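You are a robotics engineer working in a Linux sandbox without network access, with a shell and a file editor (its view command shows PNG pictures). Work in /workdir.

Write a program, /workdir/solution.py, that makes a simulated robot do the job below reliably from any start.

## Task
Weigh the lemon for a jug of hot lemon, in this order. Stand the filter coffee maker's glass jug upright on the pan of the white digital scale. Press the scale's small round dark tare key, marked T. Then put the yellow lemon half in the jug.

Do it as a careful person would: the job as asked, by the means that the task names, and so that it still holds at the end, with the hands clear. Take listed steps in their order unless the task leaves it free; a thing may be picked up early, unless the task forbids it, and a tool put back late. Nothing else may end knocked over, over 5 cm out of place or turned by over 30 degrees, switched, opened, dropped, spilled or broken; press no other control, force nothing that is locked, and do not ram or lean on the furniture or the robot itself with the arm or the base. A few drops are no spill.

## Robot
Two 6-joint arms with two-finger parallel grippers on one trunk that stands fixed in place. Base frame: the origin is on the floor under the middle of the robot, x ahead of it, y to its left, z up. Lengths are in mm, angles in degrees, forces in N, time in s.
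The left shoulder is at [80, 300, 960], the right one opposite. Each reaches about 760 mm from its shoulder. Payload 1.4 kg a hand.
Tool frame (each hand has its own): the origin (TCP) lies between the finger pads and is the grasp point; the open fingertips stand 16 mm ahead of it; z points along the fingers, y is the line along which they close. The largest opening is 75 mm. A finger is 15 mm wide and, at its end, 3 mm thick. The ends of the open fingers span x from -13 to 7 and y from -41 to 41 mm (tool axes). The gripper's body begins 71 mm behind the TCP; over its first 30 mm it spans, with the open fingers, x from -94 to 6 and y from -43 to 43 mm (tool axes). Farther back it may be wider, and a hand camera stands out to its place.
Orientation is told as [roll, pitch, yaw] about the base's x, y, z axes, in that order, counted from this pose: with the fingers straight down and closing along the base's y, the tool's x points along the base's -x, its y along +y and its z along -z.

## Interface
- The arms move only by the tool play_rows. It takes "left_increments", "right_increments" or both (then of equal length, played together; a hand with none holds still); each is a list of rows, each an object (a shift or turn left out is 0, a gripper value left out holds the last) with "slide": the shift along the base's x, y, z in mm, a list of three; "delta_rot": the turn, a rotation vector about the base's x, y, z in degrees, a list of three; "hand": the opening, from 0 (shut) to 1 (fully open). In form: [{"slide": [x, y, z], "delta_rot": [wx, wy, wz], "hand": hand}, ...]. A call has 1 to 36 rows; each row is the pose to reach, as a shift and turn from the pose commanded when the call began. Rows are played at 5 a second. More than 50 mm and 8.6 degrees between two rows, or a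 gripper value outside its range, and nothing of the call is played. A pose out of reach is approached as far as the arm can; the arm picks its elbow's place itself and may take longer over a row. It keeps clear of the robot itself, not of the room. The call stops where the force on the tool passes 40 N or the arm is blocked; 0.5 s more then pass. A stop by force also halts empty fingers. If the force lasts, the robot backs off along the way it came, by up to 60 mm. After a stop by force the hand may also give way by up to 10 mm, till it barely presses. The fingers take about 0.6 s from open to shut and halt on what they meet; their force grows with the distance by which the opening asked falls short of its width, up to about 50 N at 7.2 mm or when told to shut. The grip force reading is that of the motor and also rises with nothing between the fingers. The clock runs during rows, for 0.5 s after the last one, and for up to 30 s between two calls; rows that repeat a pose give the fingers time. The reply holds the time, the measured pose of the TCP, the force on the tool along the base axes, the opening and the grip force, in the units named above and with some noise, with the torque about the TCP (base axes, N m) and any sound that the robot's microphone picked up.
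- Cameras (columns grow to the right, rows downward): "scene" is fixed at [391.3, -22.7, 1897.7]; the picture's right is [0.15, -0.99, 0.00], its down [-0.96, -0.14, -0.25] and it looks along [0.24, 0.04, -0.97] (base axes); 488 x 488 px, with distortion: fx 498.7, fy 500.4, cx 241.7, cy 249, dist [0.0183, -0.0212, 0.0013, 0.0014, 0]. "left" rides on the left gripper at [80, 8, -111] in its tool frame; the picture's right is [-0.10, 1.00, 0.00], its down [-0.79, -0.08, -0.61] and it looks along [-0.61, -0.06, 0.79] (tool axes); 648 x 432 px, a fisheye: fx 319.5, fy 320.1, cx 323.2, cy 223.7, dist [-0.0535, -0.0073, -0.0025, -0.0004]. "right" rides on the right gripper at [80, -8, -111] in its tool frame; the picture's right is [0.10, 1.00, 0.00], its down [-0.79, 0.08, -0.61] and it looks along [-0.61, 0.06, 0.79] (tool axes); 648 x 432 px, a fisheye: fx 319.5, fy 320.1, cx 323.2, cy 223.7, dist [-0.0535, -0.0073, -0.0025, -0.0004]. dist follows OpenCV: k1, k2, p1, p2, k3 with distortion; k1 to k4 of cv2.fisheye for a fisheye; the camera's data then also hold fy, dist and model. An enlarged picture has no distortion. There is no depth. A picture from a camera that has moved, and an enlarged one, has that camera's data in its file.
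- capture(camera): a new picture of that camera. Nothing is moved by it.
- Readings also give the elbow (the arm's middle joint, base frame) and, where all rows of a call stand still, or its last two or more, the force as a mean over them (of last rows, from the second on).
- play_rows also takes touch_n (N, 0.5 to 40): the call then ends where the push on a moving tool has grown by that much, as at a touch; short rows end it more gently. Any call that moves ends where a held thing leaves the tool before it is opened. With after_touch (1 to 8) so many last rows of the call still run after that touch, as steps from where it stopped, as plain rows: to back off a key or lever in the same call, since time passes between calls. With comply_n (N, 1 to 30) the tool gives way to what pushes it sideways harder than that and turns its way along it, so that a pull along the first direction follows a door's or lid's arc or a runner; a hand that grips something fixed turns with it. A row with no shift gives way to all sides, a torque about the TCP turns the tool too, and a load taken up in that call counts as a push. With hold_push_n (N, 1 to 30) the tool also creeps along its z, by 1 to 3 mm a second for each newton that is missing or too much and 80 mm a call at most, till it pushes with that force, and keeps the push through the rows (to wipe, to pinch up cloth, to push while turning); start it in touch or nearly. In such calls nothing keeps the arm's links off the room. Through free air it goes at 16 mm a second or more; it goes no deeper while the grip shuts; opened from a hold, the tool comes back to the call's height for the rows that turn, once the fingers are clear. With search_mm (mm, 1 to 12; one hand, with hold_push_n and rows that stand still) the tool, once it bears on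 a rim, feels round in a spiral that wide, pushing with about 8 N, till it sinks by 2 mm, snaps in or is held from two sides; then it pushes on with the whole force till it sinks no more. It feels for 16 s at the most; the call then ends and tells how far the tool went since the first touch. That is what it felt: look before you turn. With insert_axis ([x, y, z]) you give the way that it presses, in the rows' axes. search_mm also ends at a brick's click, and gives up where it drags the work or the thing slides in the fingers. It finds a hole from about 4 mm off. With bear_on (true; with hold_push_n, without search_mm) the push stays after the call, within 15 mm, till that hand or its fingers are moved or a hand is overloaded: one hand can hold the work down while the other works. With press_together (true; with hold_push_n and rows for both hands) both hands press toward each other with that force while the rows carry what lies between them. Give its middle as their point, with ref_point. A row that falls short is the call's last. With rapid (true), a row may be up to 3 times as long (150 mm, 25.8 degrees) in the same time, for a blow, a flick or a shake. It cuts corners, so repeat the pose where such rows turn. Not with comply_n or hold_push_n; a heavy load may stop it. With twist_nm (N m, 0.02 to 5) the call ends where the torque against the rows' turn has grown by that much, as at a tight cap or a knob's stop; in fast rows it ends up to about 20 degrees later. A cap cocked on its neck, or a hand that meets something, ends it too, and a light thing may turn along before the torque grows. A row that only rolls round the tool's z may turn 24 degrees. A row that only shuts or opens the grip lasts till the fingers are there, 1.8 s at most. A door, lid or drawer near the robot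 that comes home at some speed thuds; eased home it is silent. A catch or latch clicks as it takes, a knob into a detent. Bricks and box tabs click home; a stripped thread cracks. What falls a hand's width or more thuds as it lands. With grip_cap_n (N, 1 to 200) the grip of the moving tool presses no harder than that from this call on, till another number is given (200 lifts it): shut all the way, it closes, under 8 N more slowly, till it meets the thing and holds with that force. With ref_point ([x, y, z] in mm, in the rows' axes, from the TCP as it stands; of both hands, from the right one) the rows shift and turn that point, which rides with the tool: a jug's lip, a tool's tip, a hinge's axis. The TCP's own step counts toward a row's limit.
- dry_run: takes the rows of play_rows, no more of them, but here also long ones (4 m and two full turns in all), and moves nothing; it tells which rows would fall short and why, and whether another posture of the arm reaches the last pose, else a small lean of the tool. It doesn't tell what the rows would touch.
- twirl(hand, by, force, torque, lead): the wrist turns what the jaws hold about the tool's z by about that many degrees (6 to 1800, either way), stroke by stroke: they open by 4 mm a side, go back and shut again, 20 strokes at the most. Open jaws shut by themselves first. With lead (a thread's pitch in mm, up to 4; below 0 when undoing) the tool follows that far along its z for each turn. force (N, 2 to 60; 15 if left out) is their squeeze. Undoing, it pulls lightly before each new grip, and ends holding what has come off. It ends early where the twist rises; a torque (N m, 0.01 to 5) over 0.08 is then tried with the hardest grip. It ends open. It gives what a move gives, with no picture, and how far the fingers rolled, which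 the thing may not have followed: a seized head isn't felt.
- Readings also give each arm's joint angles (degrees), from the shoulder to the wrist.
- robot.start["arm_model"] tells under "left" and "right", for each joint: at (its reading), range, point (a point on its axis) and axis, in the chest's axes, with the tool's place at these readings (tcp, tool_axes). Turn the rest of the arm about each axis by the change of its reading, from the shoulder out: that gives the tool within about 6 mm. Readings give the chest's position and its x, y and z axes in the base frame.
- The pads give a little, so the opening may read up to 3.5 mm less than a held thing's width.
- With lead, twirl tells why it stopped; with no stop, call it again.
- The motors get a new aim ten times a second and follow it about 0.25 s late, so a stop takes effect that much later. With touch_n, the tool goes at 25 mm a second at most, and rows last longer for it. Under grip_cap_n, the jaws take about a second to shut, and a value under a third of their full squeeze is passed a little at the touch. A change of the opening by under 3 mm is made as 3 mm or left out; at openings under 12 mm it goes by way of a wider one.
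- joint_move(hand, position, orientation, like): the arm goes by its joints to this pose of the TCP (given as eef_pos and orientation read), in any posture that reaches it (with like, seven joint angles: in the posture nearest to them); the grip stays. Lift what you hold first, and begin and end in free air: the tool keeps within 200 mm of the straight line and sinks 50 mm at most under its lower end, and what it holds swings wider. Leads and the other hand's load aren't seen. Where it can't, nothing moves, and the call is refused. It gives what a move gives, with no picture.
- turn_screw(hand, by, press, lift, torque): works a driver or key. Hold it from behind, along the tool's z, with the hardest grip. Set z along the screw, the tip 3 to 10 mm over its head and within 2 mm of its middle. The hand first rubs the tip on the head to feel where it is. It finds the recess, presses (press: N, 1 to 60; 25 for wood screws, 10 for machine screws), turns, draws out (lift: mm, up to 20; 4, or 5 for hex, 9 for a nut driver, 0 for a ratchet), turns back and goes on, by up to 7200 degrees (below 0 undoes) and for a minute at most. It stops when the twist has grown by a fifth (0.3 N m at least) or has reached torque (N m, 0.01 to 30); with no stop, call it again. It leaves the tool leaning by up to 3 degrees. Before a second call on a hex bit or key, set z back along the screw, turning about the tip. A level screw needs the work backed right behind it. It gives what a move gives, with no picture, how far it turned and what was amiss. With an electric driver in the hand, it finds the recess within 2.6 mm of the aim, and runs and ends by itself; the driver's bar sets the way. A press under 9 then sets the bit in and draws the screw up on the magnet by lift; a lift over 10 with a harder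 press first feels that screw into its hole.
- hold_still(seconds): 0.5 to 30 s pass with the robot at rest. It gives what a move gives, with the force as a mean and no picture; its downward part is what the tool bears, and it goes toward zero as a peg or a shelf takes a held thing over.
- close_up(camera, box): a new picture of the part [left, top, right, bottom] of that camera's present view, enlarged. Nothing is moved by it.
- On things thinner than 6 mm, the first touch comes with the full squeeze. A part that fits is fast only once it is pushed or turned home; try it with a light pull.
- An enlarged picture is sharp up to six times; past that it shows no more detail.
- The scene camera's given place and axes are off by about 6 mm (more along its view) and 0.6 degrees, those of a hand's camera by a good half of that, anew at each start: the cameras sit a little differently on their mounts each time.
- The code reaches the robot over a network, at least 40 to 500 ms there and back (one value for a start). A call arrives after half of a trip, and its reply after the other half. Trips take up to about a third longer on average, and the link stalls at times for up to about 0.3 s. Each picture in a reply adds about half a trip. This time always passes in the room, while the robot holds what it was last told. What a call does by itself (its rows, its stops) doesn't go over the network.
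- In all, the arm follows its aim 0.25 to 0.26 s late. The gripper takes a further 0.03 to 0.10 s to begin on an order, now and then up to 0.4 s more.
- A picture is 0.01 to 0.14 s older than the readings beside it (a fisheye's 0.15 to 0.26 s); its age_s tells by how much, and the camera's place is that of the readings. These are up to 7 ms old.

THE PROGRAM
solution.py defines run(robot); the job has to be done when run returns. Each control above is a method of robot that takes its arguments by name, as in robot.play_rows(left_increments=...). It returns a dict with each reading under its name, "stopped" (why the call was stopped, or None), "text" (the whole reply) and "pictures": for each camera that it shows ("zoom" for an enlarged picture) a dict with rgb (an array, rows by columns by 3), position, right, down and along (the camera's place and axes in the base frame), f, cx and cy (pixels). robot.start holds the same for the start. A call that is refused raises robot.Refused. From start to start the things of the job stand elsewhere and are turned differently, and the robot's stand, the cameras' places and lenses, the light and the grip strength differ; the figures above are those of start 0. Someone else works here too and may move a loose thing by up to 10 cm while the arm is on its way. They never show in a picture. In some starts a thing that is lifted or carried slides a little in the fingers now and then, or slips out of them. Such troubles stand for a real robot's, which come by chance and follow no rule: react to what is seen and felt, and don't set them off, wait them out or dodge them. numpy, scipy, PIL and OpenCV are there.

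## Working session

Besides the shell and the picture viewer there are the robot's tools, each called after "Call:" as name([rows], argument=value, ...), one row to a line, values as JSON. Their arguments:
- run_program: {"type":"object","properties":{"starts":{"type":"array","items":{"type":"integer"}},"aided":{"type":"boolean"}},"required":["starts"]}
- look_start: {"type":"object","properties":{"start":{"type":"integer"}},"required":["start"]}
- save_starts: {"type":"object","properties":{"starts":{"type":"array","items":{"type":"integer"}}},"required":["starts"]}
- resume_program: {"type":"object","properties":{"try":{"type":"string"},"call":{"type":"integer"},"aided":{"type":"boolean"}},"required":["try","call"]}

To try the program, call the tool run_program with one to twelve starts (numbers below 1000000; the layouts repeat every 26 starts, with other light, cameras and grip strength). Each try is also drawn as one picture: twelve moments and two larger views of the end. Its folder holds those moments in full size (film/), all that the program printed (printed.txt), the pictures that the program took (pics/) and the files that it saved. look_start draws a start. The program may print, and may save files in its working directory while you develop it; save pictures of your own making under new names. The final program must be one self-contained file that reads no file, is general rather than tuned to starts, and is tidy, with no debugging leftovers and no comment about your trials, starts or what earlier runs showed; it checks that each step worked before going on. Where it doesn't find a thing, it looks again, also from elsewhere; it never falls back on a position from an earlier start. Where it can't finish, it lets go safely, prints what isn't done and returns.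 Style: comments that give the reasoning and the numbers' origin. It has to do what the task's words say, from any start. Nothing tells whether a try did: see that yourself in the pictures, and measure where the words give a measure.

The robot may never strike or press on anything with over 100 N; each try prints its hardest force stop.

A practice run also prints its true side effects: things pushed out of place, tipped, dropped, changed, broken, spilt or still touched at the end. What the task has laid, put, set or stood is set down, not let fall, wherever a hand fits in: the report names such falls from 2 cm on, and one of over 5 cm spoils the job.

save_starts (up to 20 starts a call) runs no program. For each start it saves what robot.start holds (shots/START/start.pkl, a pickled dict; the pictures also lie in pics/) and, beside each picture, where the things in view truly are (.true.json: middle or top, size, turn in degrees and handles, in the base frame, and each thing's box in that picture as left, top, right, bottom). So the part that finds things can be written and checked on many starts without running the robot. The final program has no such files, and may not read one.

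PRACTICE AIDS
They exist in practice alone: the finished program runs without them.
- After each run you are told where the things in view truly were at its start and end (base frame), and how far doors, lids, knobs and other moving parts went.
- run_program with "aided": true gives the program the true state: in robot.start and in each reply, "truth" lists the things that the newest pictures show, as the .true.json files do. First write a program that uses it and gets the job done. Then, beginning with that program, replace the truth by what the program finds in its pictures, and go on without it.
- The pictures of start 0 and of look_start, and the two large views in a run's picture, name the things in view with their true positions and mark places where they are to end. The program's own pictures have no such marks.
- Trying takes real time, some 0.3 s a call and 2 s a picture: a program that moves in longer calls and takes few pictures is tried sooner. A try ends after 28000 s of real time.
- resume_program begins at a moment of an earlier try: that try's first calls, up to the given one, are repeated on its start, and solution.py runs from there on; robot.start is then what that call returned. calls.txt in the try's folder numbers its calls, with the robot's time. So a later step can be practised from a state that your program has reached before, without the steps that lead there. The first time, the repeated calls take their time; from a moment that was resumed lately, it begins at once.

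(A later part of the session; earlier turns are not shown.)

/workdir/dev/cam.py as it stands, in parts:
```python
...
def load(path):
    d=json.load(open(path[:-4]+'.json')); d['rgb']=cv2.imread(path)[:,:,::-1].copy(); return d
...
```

```bash
cd /workdir && cat dev/cam.py dev/m4.py dev/dbg.py dev/mont.py && cat solution.py | tail -n 120
```

```text
import numpy as np, json, cv2
from scipy.spatial.transform import Rotation as Rot
def load(path):
    d=json.load(open(path[:-4]+'.json')); d['rgb']=cv2.imread(path)[:,:,::-1].copy(); return d
class Cam:
    def __init__(s,p):
        s.p=p; s.rgb=p['rgb']; s.pos=np.array(p['position'],float)
        R=np.array([p['right'],p['down'],p['along']],float).T; u,_,v=np.linalg.svd(R); s.R=u@v
        s.f=np.array([p['f'],p.get('fy',p['f'])]); s.c=np.array([p['cx'],p['cy']]); s.model=p.get('model'); s.k=np.array(p.get('dist',[0]*5),float)
    def proj(s,P):
        q=(np.asarray(P,float)-s.pos)@s.R; x,y,z=q[...,0],q[...,1],q[...,2]; k=s.k
        if s.model=='fisheye':
            r=np.hypot(x,y)+1e-9; t=np.arctan2(r,z); g=t*(1+k[0]*t**2+k[1]*t**4+k[2]*t**6+k[3]*t**8)/r
            return np.stack([x*g,y*g],-1)*s.f+s.c
        x=x/z;y=y/z;r=x*x+y*y;g=1+k[0]*r+k[1]*r*r+k[4]*r**3
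        return np.stack([x*g+2*k[2]*x*y+k[3]*(r+2*x*x),y*g+k[2]*(r+2*y*y)+2*k[3]*x*y],-1)*s.f+s.c
    def ray(s,uv):
        uv=np.asarray(uv,float); n=((uv-s.c)/s.f).reshape(-1,2); k=s.k
        if s.model=='fisheye':
            d=np.hypot(*n.T)+1e-9;t=d.copy()
            for _ in range(20): t=d/(1+k[0]*t**2+k[1]*t**4+k[2]*t**6+k[3]*t**8)
            q=np.c_[n*(np.sin(t)/d)[:,None],np.cos(t)]
        else:
            q=np.c_[cv2.undistortPoints(n[:,None],np.eye(3),k)[:,0],np.ones(len(n))]; q/=np.linalg.norm(q,axis=1)[:,None]
        return (q@s.R.T).reshape(uv.shape[:-1]+(3,))
    def hit(s,uv,z,ax=2):
        r=s.ray(uv); return s.pos+r*((z-s.pos[ax])/r[...,ax])[...,None]
    def warp(s,P):
        m=s.proj(P).astype(np.float32); return cv2.remap(s.rgb,m[...,0],m[...,1],cv2.INTER_LINEAR)
import sys; sys.path.insert(0,'dev')
from cam import *; from kin import *
from scipy.optimize import least_squares
np.set_printoptions(precision=1,suppress=True,linewidth=160)
def outline(hx=110,hy=85,r=25,n=14):
    P=[]
    for k,(sx,sy) in enumerate(((1,1),(-1,1),(-1,-1),(1,-1))):
        a=np.radians(90*k+np.linspace(0,90,5)); P+=list(np.c_[sx*(hx-r)+r*np.cos(a),sy*(hy-r)+r*np.sin(a)])
    P=np.array(P+P[:1]); s=np.r_[0,np.cumsum(np.linalg.norm(np.diff(P,axis=0),axis=1))]; t=np.arange(0,s[-1],6.)
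    f=lambda t:np.c_[np.interp(t%s[-1],s,P[:,0]),np.interp(t%s[-1],s,P[:,1])]
    return f(t),f(t+.5)-f(t-.5)
def scale_model(eye):
    p,t=outline(); n=np.c_[t[:,1],-t[:,0]]; near=((eye[:2]-p)*n).sum(1)>0
    P=np.c_[p,np.where(near,-5,-.5)]; N=np.c_[-n,0*n[:,0]]; N[:,2]=0
    a=np.linspace(0,2*np.pi,14,endpoint=False); c=np.c_[np.cos(a),np.sin(a),0*a]
    K=np.array([-86,-55,0])+9.2*c; K[:,2]=np.where(((eye-K)*c).sum(1)>0,0,3)
    T=np.r_[np.c_[t,0*n[:,0]],np.cross([0,0,1],c)]
    return np.r_[P,K],T,np.r_[N,c]
def fit(c,org,tcp,reach=(30,20,12,8,5,3,3)):
    g=cv2.GaussianBlur(np.log(c.rgb.mean(2).astype(np.float32)+15),(0,0),.7); x=np.zeros(6)
    def W(P,x): return (P+org-tcp-x[3:])@rv(x[:3])+tcp   # true -> as read
    for r in reach:
        P,T,N=scale_model(c.pos-org); u=c.proj(W(P,x)); t=c.proj(W(P+T,x))-u; t/=np.linalg.norm(t,axis=1)[:,None]; n=np.c_[-t[:,1],t[:,0]]; n*=np.sign(((c.proj(W(P+N,x))-u)*n).sum(1))[:,None]
        s=np.arange(-r,r+.1,.5); m=(u[:,None]+s[None,:,None]*n[:,None]).astype(np.float32); pr=cv2.remap(g,m[...,0],m[...,1],1,borderMode=cv2.BORDER_REPLICATE)
        d=np.gradient(pr,axis=1)*2; k=(d*np.exp(-.5*(s/r)**2)).argmax(1); w=np.clip(d[np.arange(len(k)),k]/.1,0,1); tgt=u+s[k][:,None]*n
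        f=lambda x:np.r_[w*((c.proj(W(P,x))-tgt)*n).sum(1),x[:3]/4*r/3,x[3:]/8*r/3]
        x=least_squares(f,x,loss='cauchy',f_scale=r/4).x
    return x,c.proj(W(P,x)),W
if __name__=='__main__':
  org=np.array([660,-48,808.]); ims=[]; C={}
  for run in ('005','006'):
    for i,(cn,box,r,last) in enumerate(pickle.load(open(f'runs/{run}_start0/log.pkl','rb'))):
        if cn=='scene' or (run,i) not in [('005',k) for k in (11,12,13,15,16,17,18)]+[('006',k) for k in (0,1,2,5)]: continue
        c=Cam(list(r['pictures'].values())[0]); tcp=np.array(last[cn+'_eef_pos'])
        x,u,W=fit(c,org,tcp); print(run,i,cn,box is not None,'rot',x[:3],'shift',x[3:],'in tool',x[:3]@rpy2R(last[cn+'_orientation']),last[cn+'_joint angles'])
        im=c.rgb.copy()
        for p in u: cv2.circle(im,tuple(int(v) for v in p),1,(255,0,0),-1)
        ims.append(im[:260]); c.pos=tcp+x[3:]+rv(x[:3])@(c.pos-tcp); c.R=rv(x[:3])@c.R; C[run,i]=c
  ims.append(ims[0]*0); cv2.imwrite('dev/a.png',np.vstack([np.hstack(ims[k:k+3]) for k in range(0,12,3)])[:,:,::-1])
  ax=np.array([675.6,-38.7,808]); o=[]
  A,Z=np.meshgrid(np.arange(-80,130,.25),np.arange(145,-15,-.25))
  for k,d in ((('005',16),143),(('005',12),53)):
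    d=np.array([np.cos(np.radians(d)),np.sin(np.radians(d)),0]); im=C[k].warp(ax+A[...,None]*d+Z[...,None]*[0,0,1]); im=(255*(im/255.)**.7).astype(np.uint8)
    for v in range(-80,130,10):
        for z in range(-10,141,10): cv2.drawMarker(im,((v+80)*4,(145-z)*4),(255,0,0) if v%50==0 or z%50==0 else (0,255,0),0,5)
    o.append(im)
  cv2.imwrite('dev/b.png',np.hstack(o)[:,:,::-1])

FULL_OPENING = 75.0
import pickle
np.set_printoptions(precision=1,suppress=True,linewidth=200)
def show(a,tag,goal=None):
    r=a.reading; h=a.side
    print(tag,r['clock'],'p',a.pose.place,'err',None if goal is None else a.pose.place-goal.place,'o',r[h+'_orientation'],'F',r[h+'_wrist_force'],'g',r[h+'_grip_width'],r[h+'_grip_force'],'lag',None if a.command is None else np.round(a.solve(a.command,a.joints)[0]-a.joints,2).tolist(),r['stopped'] or '')
def go(a,g,settle=False,**k):
    a.move(g,**k); show(a,'go',g)
    if settle: a.settle(g); show(a,' settle',g)
import sys,cv2,numpy as np
out=sys.argv[1];cols=int(sys.argv[2]);fs=sys.argv[3:]
ims=[cv2.imread(f) for f in fs]
H=max(i.shape[0] for i in ims);W=max(i.shape[1] for i in ims)
T=[]
for f,i in zip(fs,ims):
    c=np.zeros((H,W,3),np.uint8);c[:i.shape[0],:i.shape[1]]=i
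    p=f.split('/');cv2.putText(c,(p[-3][:14]+' ' if len(p)>2 else '')+p[-1][:-4],(3,12),0,.45,(0,255,255),1);T.append(c)
while len(T)%cols:T.append(np.zeros_like(T[0]))
cv2.imwrite(out,np.vstack([np.hstack(T[r:r+cols]) for r in range(0,len(T),cols)]))
    # -- motion

    def go_by_joints(self, pose):
        """The one call with an absolute aim; rows count from that aim afterwards."""
        pose = self.as_read(pose)
        angles = Rotation.from_matrix(pose.axes @ FINGERS_DOWN).as_euler("xyz", degrees=True)
        self.reading = self.robot.joint_move(
            hand=self.side, position=pose.place.tolist(), orientation=angles.tolist())
        self.command, self.trail = pose, np.zeros(6)

    def play(self, commands, opening=None, **options):
        """Command these read-frame poses, one row each."""
        for first in range(0, len(commands), 36):
            rows = []
            for pose in commands[first:first + 36]:
                rows.append({"slide": (pose.place - self.command.place).tolist(),
                             "delta_rot": turn_vector(pose.axes @ self.command.axes.T).tolist()})
                if opening is not None:
                    rows[-1]["hand"] = opening / FULL_OPENING
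            self.reading = self.robot.play_rows(**{f"{self.side}_increments": rows}, **options)
            self.command = pose
            if self.reading["stopped"] or "out of reach" in self.reading["text"]:
                self.command = None
                raise Interrupted(self.reading["stopped"] or "a pose was out of reach")

    def take_command(self):
        """After an early end the command isn't known: set it to where the arm is."""
        if self.command is None:
            self.go_by_joints(self.pose)

    def commanded(self, joints, push=None):
        """The command under which the arm rests at these joint angles."""
        pose, jacobian = self.forward(joints)
        wrench = np.zeros(6)
        for force, where in filter(None, [self.load, push]):
            wrench += np.r_[force, np.cross(pose.axes @ where, force) / 1000]
        torque = np.degrees(jacobian[:3]).T @ wrench[:3] / 1000 + jacobian[3:].T @ wrench[3:]
        give = np.degrees(torque / self.STIFFNESS)
        return self.forward(np.clip(joints + self.trail - give, *self.limits.T))[0]

    def move(self, *poses, speed=120.0, opening=None):
        """Go through the poses on straight lines, at so many mm a second."""
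        self.take_command()
        start, joints, commands = self.read_pose, self.joints, []
        anchor = joints.copy()  # where each joint last changed its trail
        for goal in map(self.as_read, poses):
            shift, swing = goal.place - start.place, turn_vector(goal.axes @ start.axes.T)
            # Five rows a second; 5 degrees a row leaves room for the trail under 8.6.
            count = int(max(np.linalg.norm(shift) / (speed / 5), np.linalg.norm(swing) / 5)) + 1
            for part in np.arange(1, count + 1) / count:
                joints, miss = self.solve(
                    Pose(start.place + part * shift, turn(part * swing) @ start.axes), joints)
                moved = np.abs(joints - anchor) > 0.08
                self.trail[moved] = (np.sign(joints - anchor) * self.TRAIL)[moved]
                anchor[moved] = joints[moved]
                commands.append(self.commanded(joints))
            start = goal
        self.play(commands + commands[-1:], opening)

    def settle(self, pose, within=2.0):
        """Take out what the model of friction and load has left over."""
        for _ in range(3):
            if np.linalg.norm(pose.place - self.pose.place) < within:
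                break
            joints = self.joints
            lack = self.solve(self.as_read(pose), joints)[0] - joints
            trail = np.where(np.abs(lack) > 0.08, np.sign(lack) * self.TRAIL, self.trail)
            aim = self.solve(self.command, joints)[0] + lack + trail - self.trail
            self.trail = trail
            self.play([self.forward(np.clip(aim, *self.limits.T))[0]] * 2)

    def push_down(self, force, where):
        """Bear straight down with a point of the tool, from the present pose."""
        joints = self.joints
        self.trail = self.TRAIL * np.sign(
            self.solve(self.read_pose.shifted(-2 * UP), joints)[0] - joints)
        steps = np.arange(2.0, force + 1.9, 2.0).clip(max=force)
        commands = [self.commanded(joints, (f * UP, where)) for f in steps]
        self.play(commands + commands[-1:])

    def grip(self, opening, force=None):
        self.take_command()
        options = {} if force is None else {"grip_cap_n": force}
        self.play([self.command] * 3, opening, **options)


FULL_OPENING = 75.0
import pickle
np.set_printoptions(precision=1,suppress=True,linewidth=200)
def show(a,tag,goal=None):
    r=a.reading; h=a.side
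    print(tag,r['clock'],'p',a.pose.place,'err',None if goal is None else a.pose.place-goal.place,'o',r[h+'_orientation'],'F',r[h+'_wrist_force'],'g',r[h+'_grip_width'],r[h+'_grip_force'],'lag',None if a.command is None else np.round(a.solve(a.command,a.joints)[0]-a.joints,2).tolist(),r['stopped'] or '')
def go(a,g,settle=False,**k):
    a.move(g,**k); show(a,'go',g)
    if settle: a.settle(g); show(a,' settle',g)
def run(robot):
    T={t['name']:t for t in robot.start['truth']}; log=[]; mv=[]
    L,R=Arm(robot,'left'),Arm(robot,'right')
    def snap(a,tag,**k):
        r=robot.capture(camera=a.side if a else 'scene') if not k else robot.close_up(camera='scene',**k)
        log.append((tag,a and a.side,a and a.reading,list(r['pictures'].values())[0]))
    def mov(a,g,**k):
        j=a.joints; a.move(g,**k); mv.append((a.side,j,a.joints,a.solve(a.command,a.joints)[0],a.trail.copy()))
    L.go_by_joints(Pose([460,250,970],tool_axes(0,65))); R.go_by_joints(Pose([400,-300,970],tool_axes(0,45)))
    snap(L,'survey');snap(R,'park');snap(None,'scene')
    H=np.array(T['coffee jug']['handles'][0]); yaw=T['coffee jug']['yaw']+180; ax=H+103*level(yaw); ax[2]=828
    for d in (210,145):
        mov(L,Pose(ax-d*level(yaw)+100*UP,tool_axes(yaw,75))); snap(L,f'jug{d}')
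    mov(L,Pose([460,250,970],tool_axes(0,65)))
    pan=np.array(T['kitchen scale pan']['top']); y=L.bearing(pan); g=Pose(pan-90*level(y)+115*UP,tool_axes(y,75))
    if L.reaches(g,10):
        mov(L,g); snap(L,'pan'); mov(L,g.shifted(-15*UP)); mov(L,g.shifted(5*UP)); mov(L,Pose([460,250,970],tool_axes(0,65)))
    key=np.array(T['kitchen scale tare button']['handles'][0]); y=R.bearing(key)+10
    for h in (80,30):
        mov(R,Pose(key+(h+13)*UP-8*level(y),tool_axes(y,40))); snap(R,f'key{h}')
    lem=np.array(T['lemon half']['centre'])-13*UP; y=R.bearing(lem)
    mov(R,R.pose.shifted(60*UP))
    for h,b in ((80,50),(35,12),(55,10)):
        mov(R,Pose(lem+(h+13)*UP-b*level(y),tool_axes(y,45))); snap(R,f'lem{h}')
    pickle.dump((robot.start,log,mv),open('log.pkl','wb'))
```

```bash
cd /workdir && cat > dev/v1.py <<'E'
import pickle,sys,cv2,numpy as np
S=[3,6,8,12,13,16,18,19,20,22,25,27]
tag=sys.argv[1]; T=[]
for s in S:
    st,log,mv=pickle.load(open(f'runs/010_start{s}/log.pkl','rb'))
    for t,side,r,p in log:
        if t==tag:
            im=p['rgb'][:,:,::-1].copy(); 
            if side: im=im[::-1,::-1].copy()
            cv2.putText(im,str(s),(3,15),0,.6,(0,255,255),1); T.append(im)
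cols=3 if tag!='scene' else 4
while len(T)%cols:T.append(T[0]*0)
cv2.imwrite(sys.argv[2],np.vstack([np.hstack(T[r:r+cols]) for r in range(0,len(T),cols)]))
E
python3 dev/v1.py survey dev/a.png; python3 dev/v1.py jug210 dev/b.png; python3 -c "
import pickle
st,log,mv=pickle.load(open('runs/010_start3/log.pkl','rb'))
for t in st['truth']: print(t)
print({k:v for k,v in log[0][3].items() if k!='rgb'})
print(st.keys())"
```

```text
{'name': 'coffee jug', 'centre': [690.0, 251.0, 892.0], 'size': [177.0, 122.0, 128.0], 'yaw': -168.0, 'tilt': 0, 'foot_top_z': [828.0, 956.0], 'handles': [[613.0, 235.0, 903.0]]}
{'name': 'kitchen scale pan', 'top': [628.0, -190.0, 808.0], 'size': [146.0, 140.0], 'yaw': -90.0}
{'name': 'kitchen scale tare button', 'centre': [524.0, -245.0, 809.0], 'handles': [[524.0, -245.0, 811.0]], 'moves': 'slides', 'axis': [0.0, 0.0, -1.0], 'now': -0.0, 'shut_open': [0.0, 2.0]}
{'name': 'lemon half', 'centre': [710.0, -395.0, 803.0], 'size': [53.0, 53.0, 26.0], 'yaw': 178.0, 'tilt': 0, 'foot_top_z': [790.0, 816.0]}
{'name': 'kitchen scale', 'centre': [610.0, -190.0, 799.0], 'size': [170.0, 220.0, 18.0], 'yaw': -90.0, 'tilt': 0, 'foot_top_z': [790.0, 808.0]}
{'name': 'coffee maker switch', 'centre': [664.0, 336.0, 814.0], 'handles': [[657.0, 348.0, 820.0]], 'moves': 'turns', 'axis': [-0.85, -0.53, 0.0], 'pivot': [668.0, 329.0, 810.0], 'now': 0.0, 'shut_open': [0.0, 50.0]}
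{'name': 'corner cupboard second drawer', 'centre': [593.0, -250.0, 678.0], 'handles': [[429.0, -250.0, 694.0]], 'moves': 'slides', 'axis': [-1.0, 0.0, 0.0], 'now': 0.0, 'shut_open': [0.0, 266.0]}
{'name': 'corner cupboard first drawer', 'centre': [593.0, 150.0, 678.0], 'handles': [[429.0, 150.0, 694.0]], 'moves': 'slides', 'axis': [-1.0, 0.0, 0.0], 'now': 0.0, 'shut_open': [0.0, 266.0]}
{'name': 'coffee filter cone', 'centre': [714.0, 256.0, 1023.0], 'size': [126.0, 120.0, 93.0], 'yaw': -148.0, 'tilt': 0, 'foot_top_z': [976.0, 1069.0]}
{'name': 'filter coffee maker', 'centre': [739.0, 216.0, 944.0], 'size': [150.0, 255.0, 308.0], 'yaw': -148.0, 'tilt': 0, 'foot_top_z': [790.0, 1098.0]}
{'position': array([326.3, 259.2, 942.2]), 'right': array([0.0423, 0.995 , 0.0904]), 'down': array([-0.2118, -0.0795,  0.9741]), 'along': array([ 0.9764, -0.0604,  0.2075]), 'f': 319.5, 'cx': 323.2, 'cy': 223.7, 'fy': 320.1, 'dist': array([-0.0535, -0.0073, -0.0025, -0.0004]), 'model': 'fisheye', 'age_s': 0.216}
dict_keys(['stopped', 'text', 'clock', 'left_eef_pos', 'left_orientation', 'left_wrist_force', 'left_wrist_torque', 'left_grip_width', 'left_grip_force', 'left_joint angles', 'left_elbow', 'right_eef_pos', 'right_orientation', 'right_wrist_force', 'right_wrist_torque', 'right_grip_width', 'right_grip_force', 'right_joint angles', 'right_elbow', 'chest position', 'chest axes', 'truth', 'pictures', 'arm_model'])
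```

View /workdir/dev/a.png

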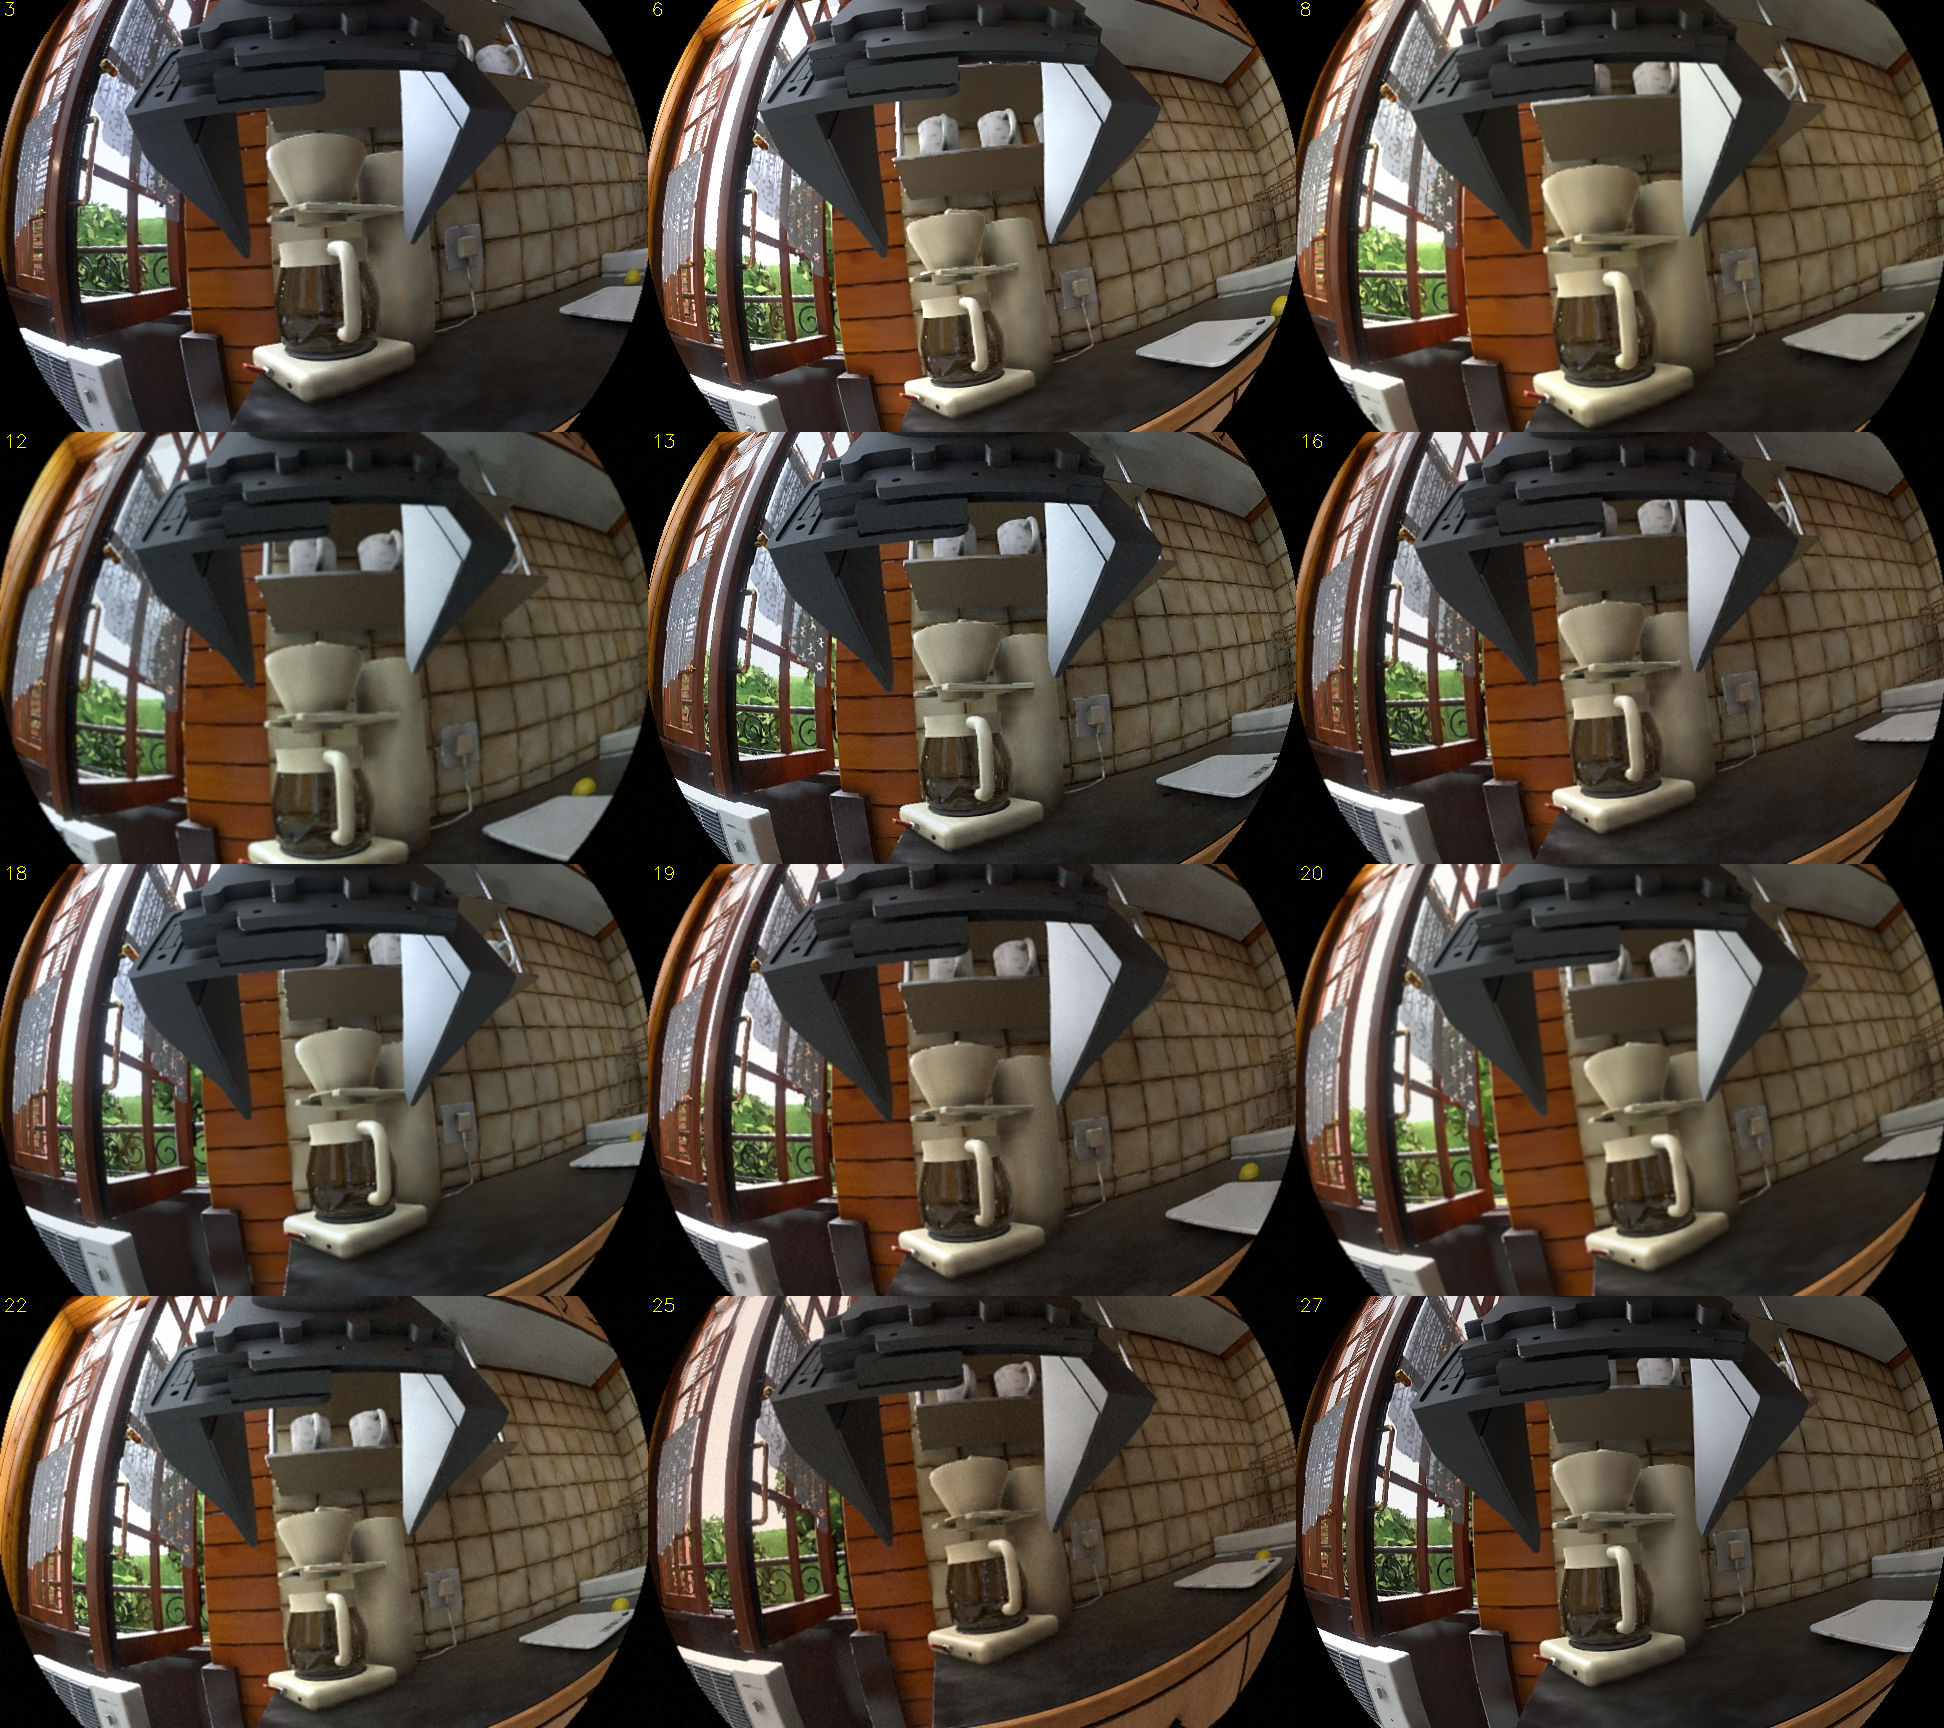

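View /workdir/dev/b.png

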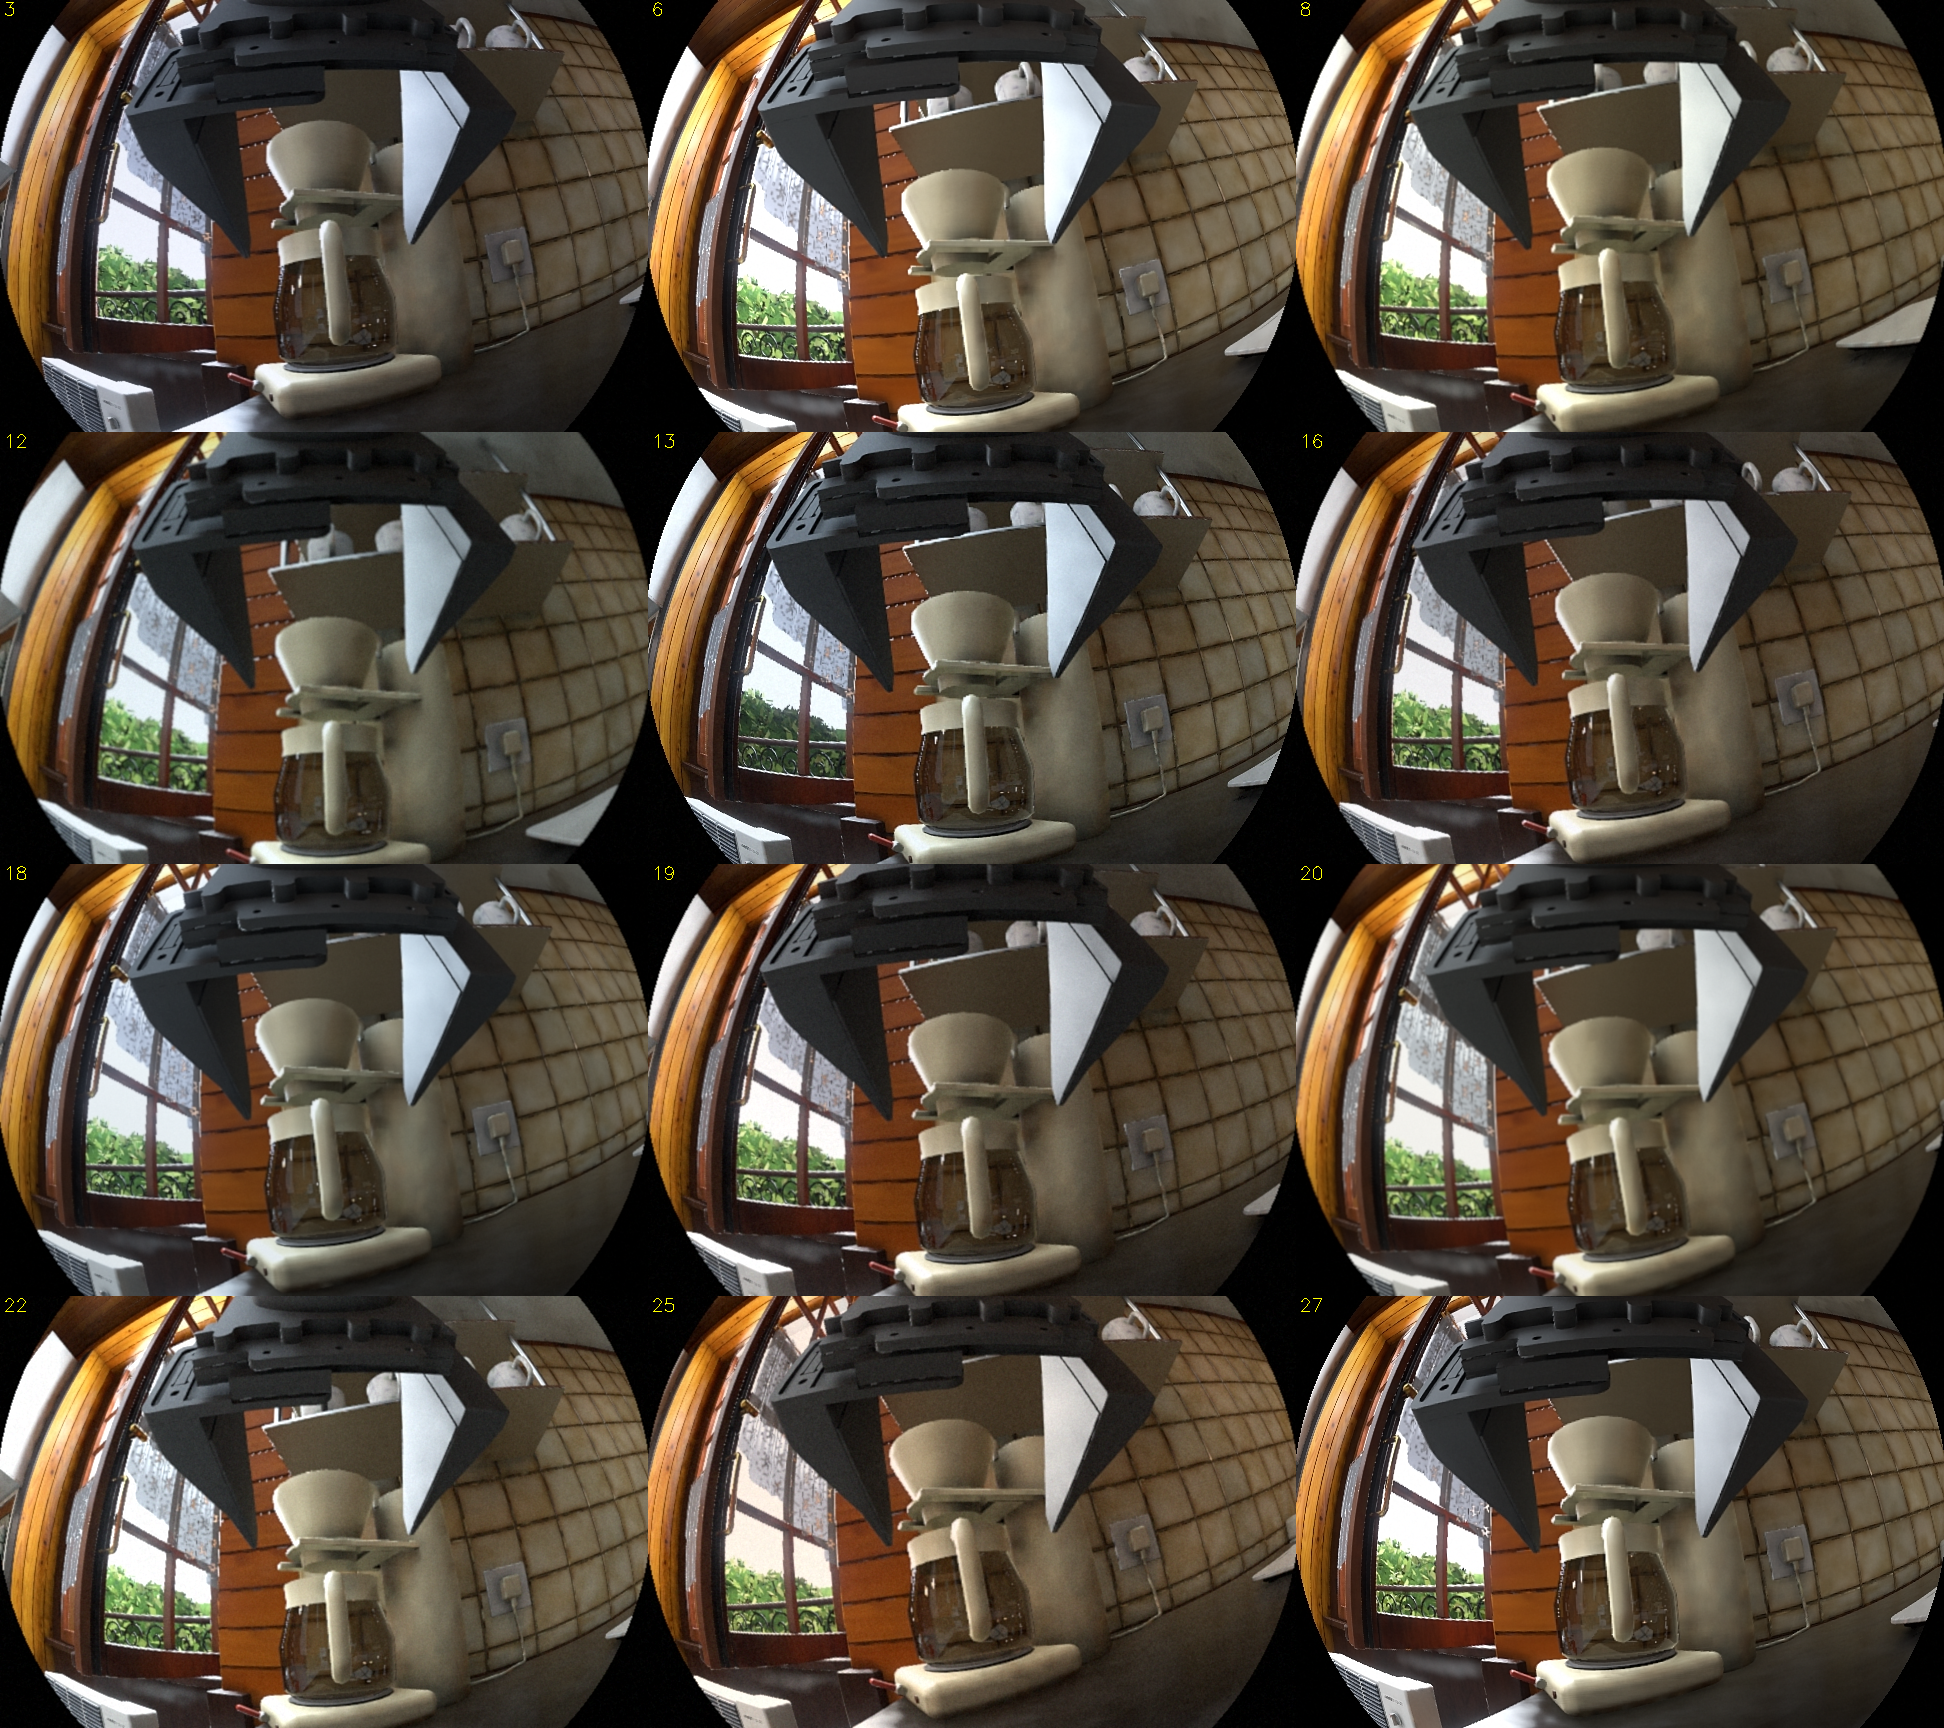

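```bash
cd /workdir && cat > dev/v2.py <<'E'
import pickle,sys,cv2,numpy as np
S=[int(s) for s in sys.argv[1].split(',')]; tags=sys.argv[2].split(','); T=[]
for s in S:
    st,log,mv=pickle.load(open(f'runs/010_start{s}/log.pkl','rb'))
    for tag in tags:
      im=np.zeros((432,648,3),np.uint8)
      for t,side,r,p in log:
        if t==tag:
            im=p['rgb'][::-1,::-1,::-1].copy(); 
            cv2.putText(im,str(s)+' '+tag,(3,15),0,.6,(0,255,255),1)
      T.append(im)
cols=3
while len(T)%cols:T.append(T[0]*0)
cv2.imwrite(sys.argv[3],np.vstack([np.hstack(T[r:r+cols]) for r in range(0,len(T),cols)]))
E
python3 dev/v2.py 3,12 jug145,pan,park,key80,key30,lem80 dev/a.png; python3 dev/v2.py 6,8,13,18,19,22,25,27,20 lem35 dev/b.png
```

```text
(no output)
```

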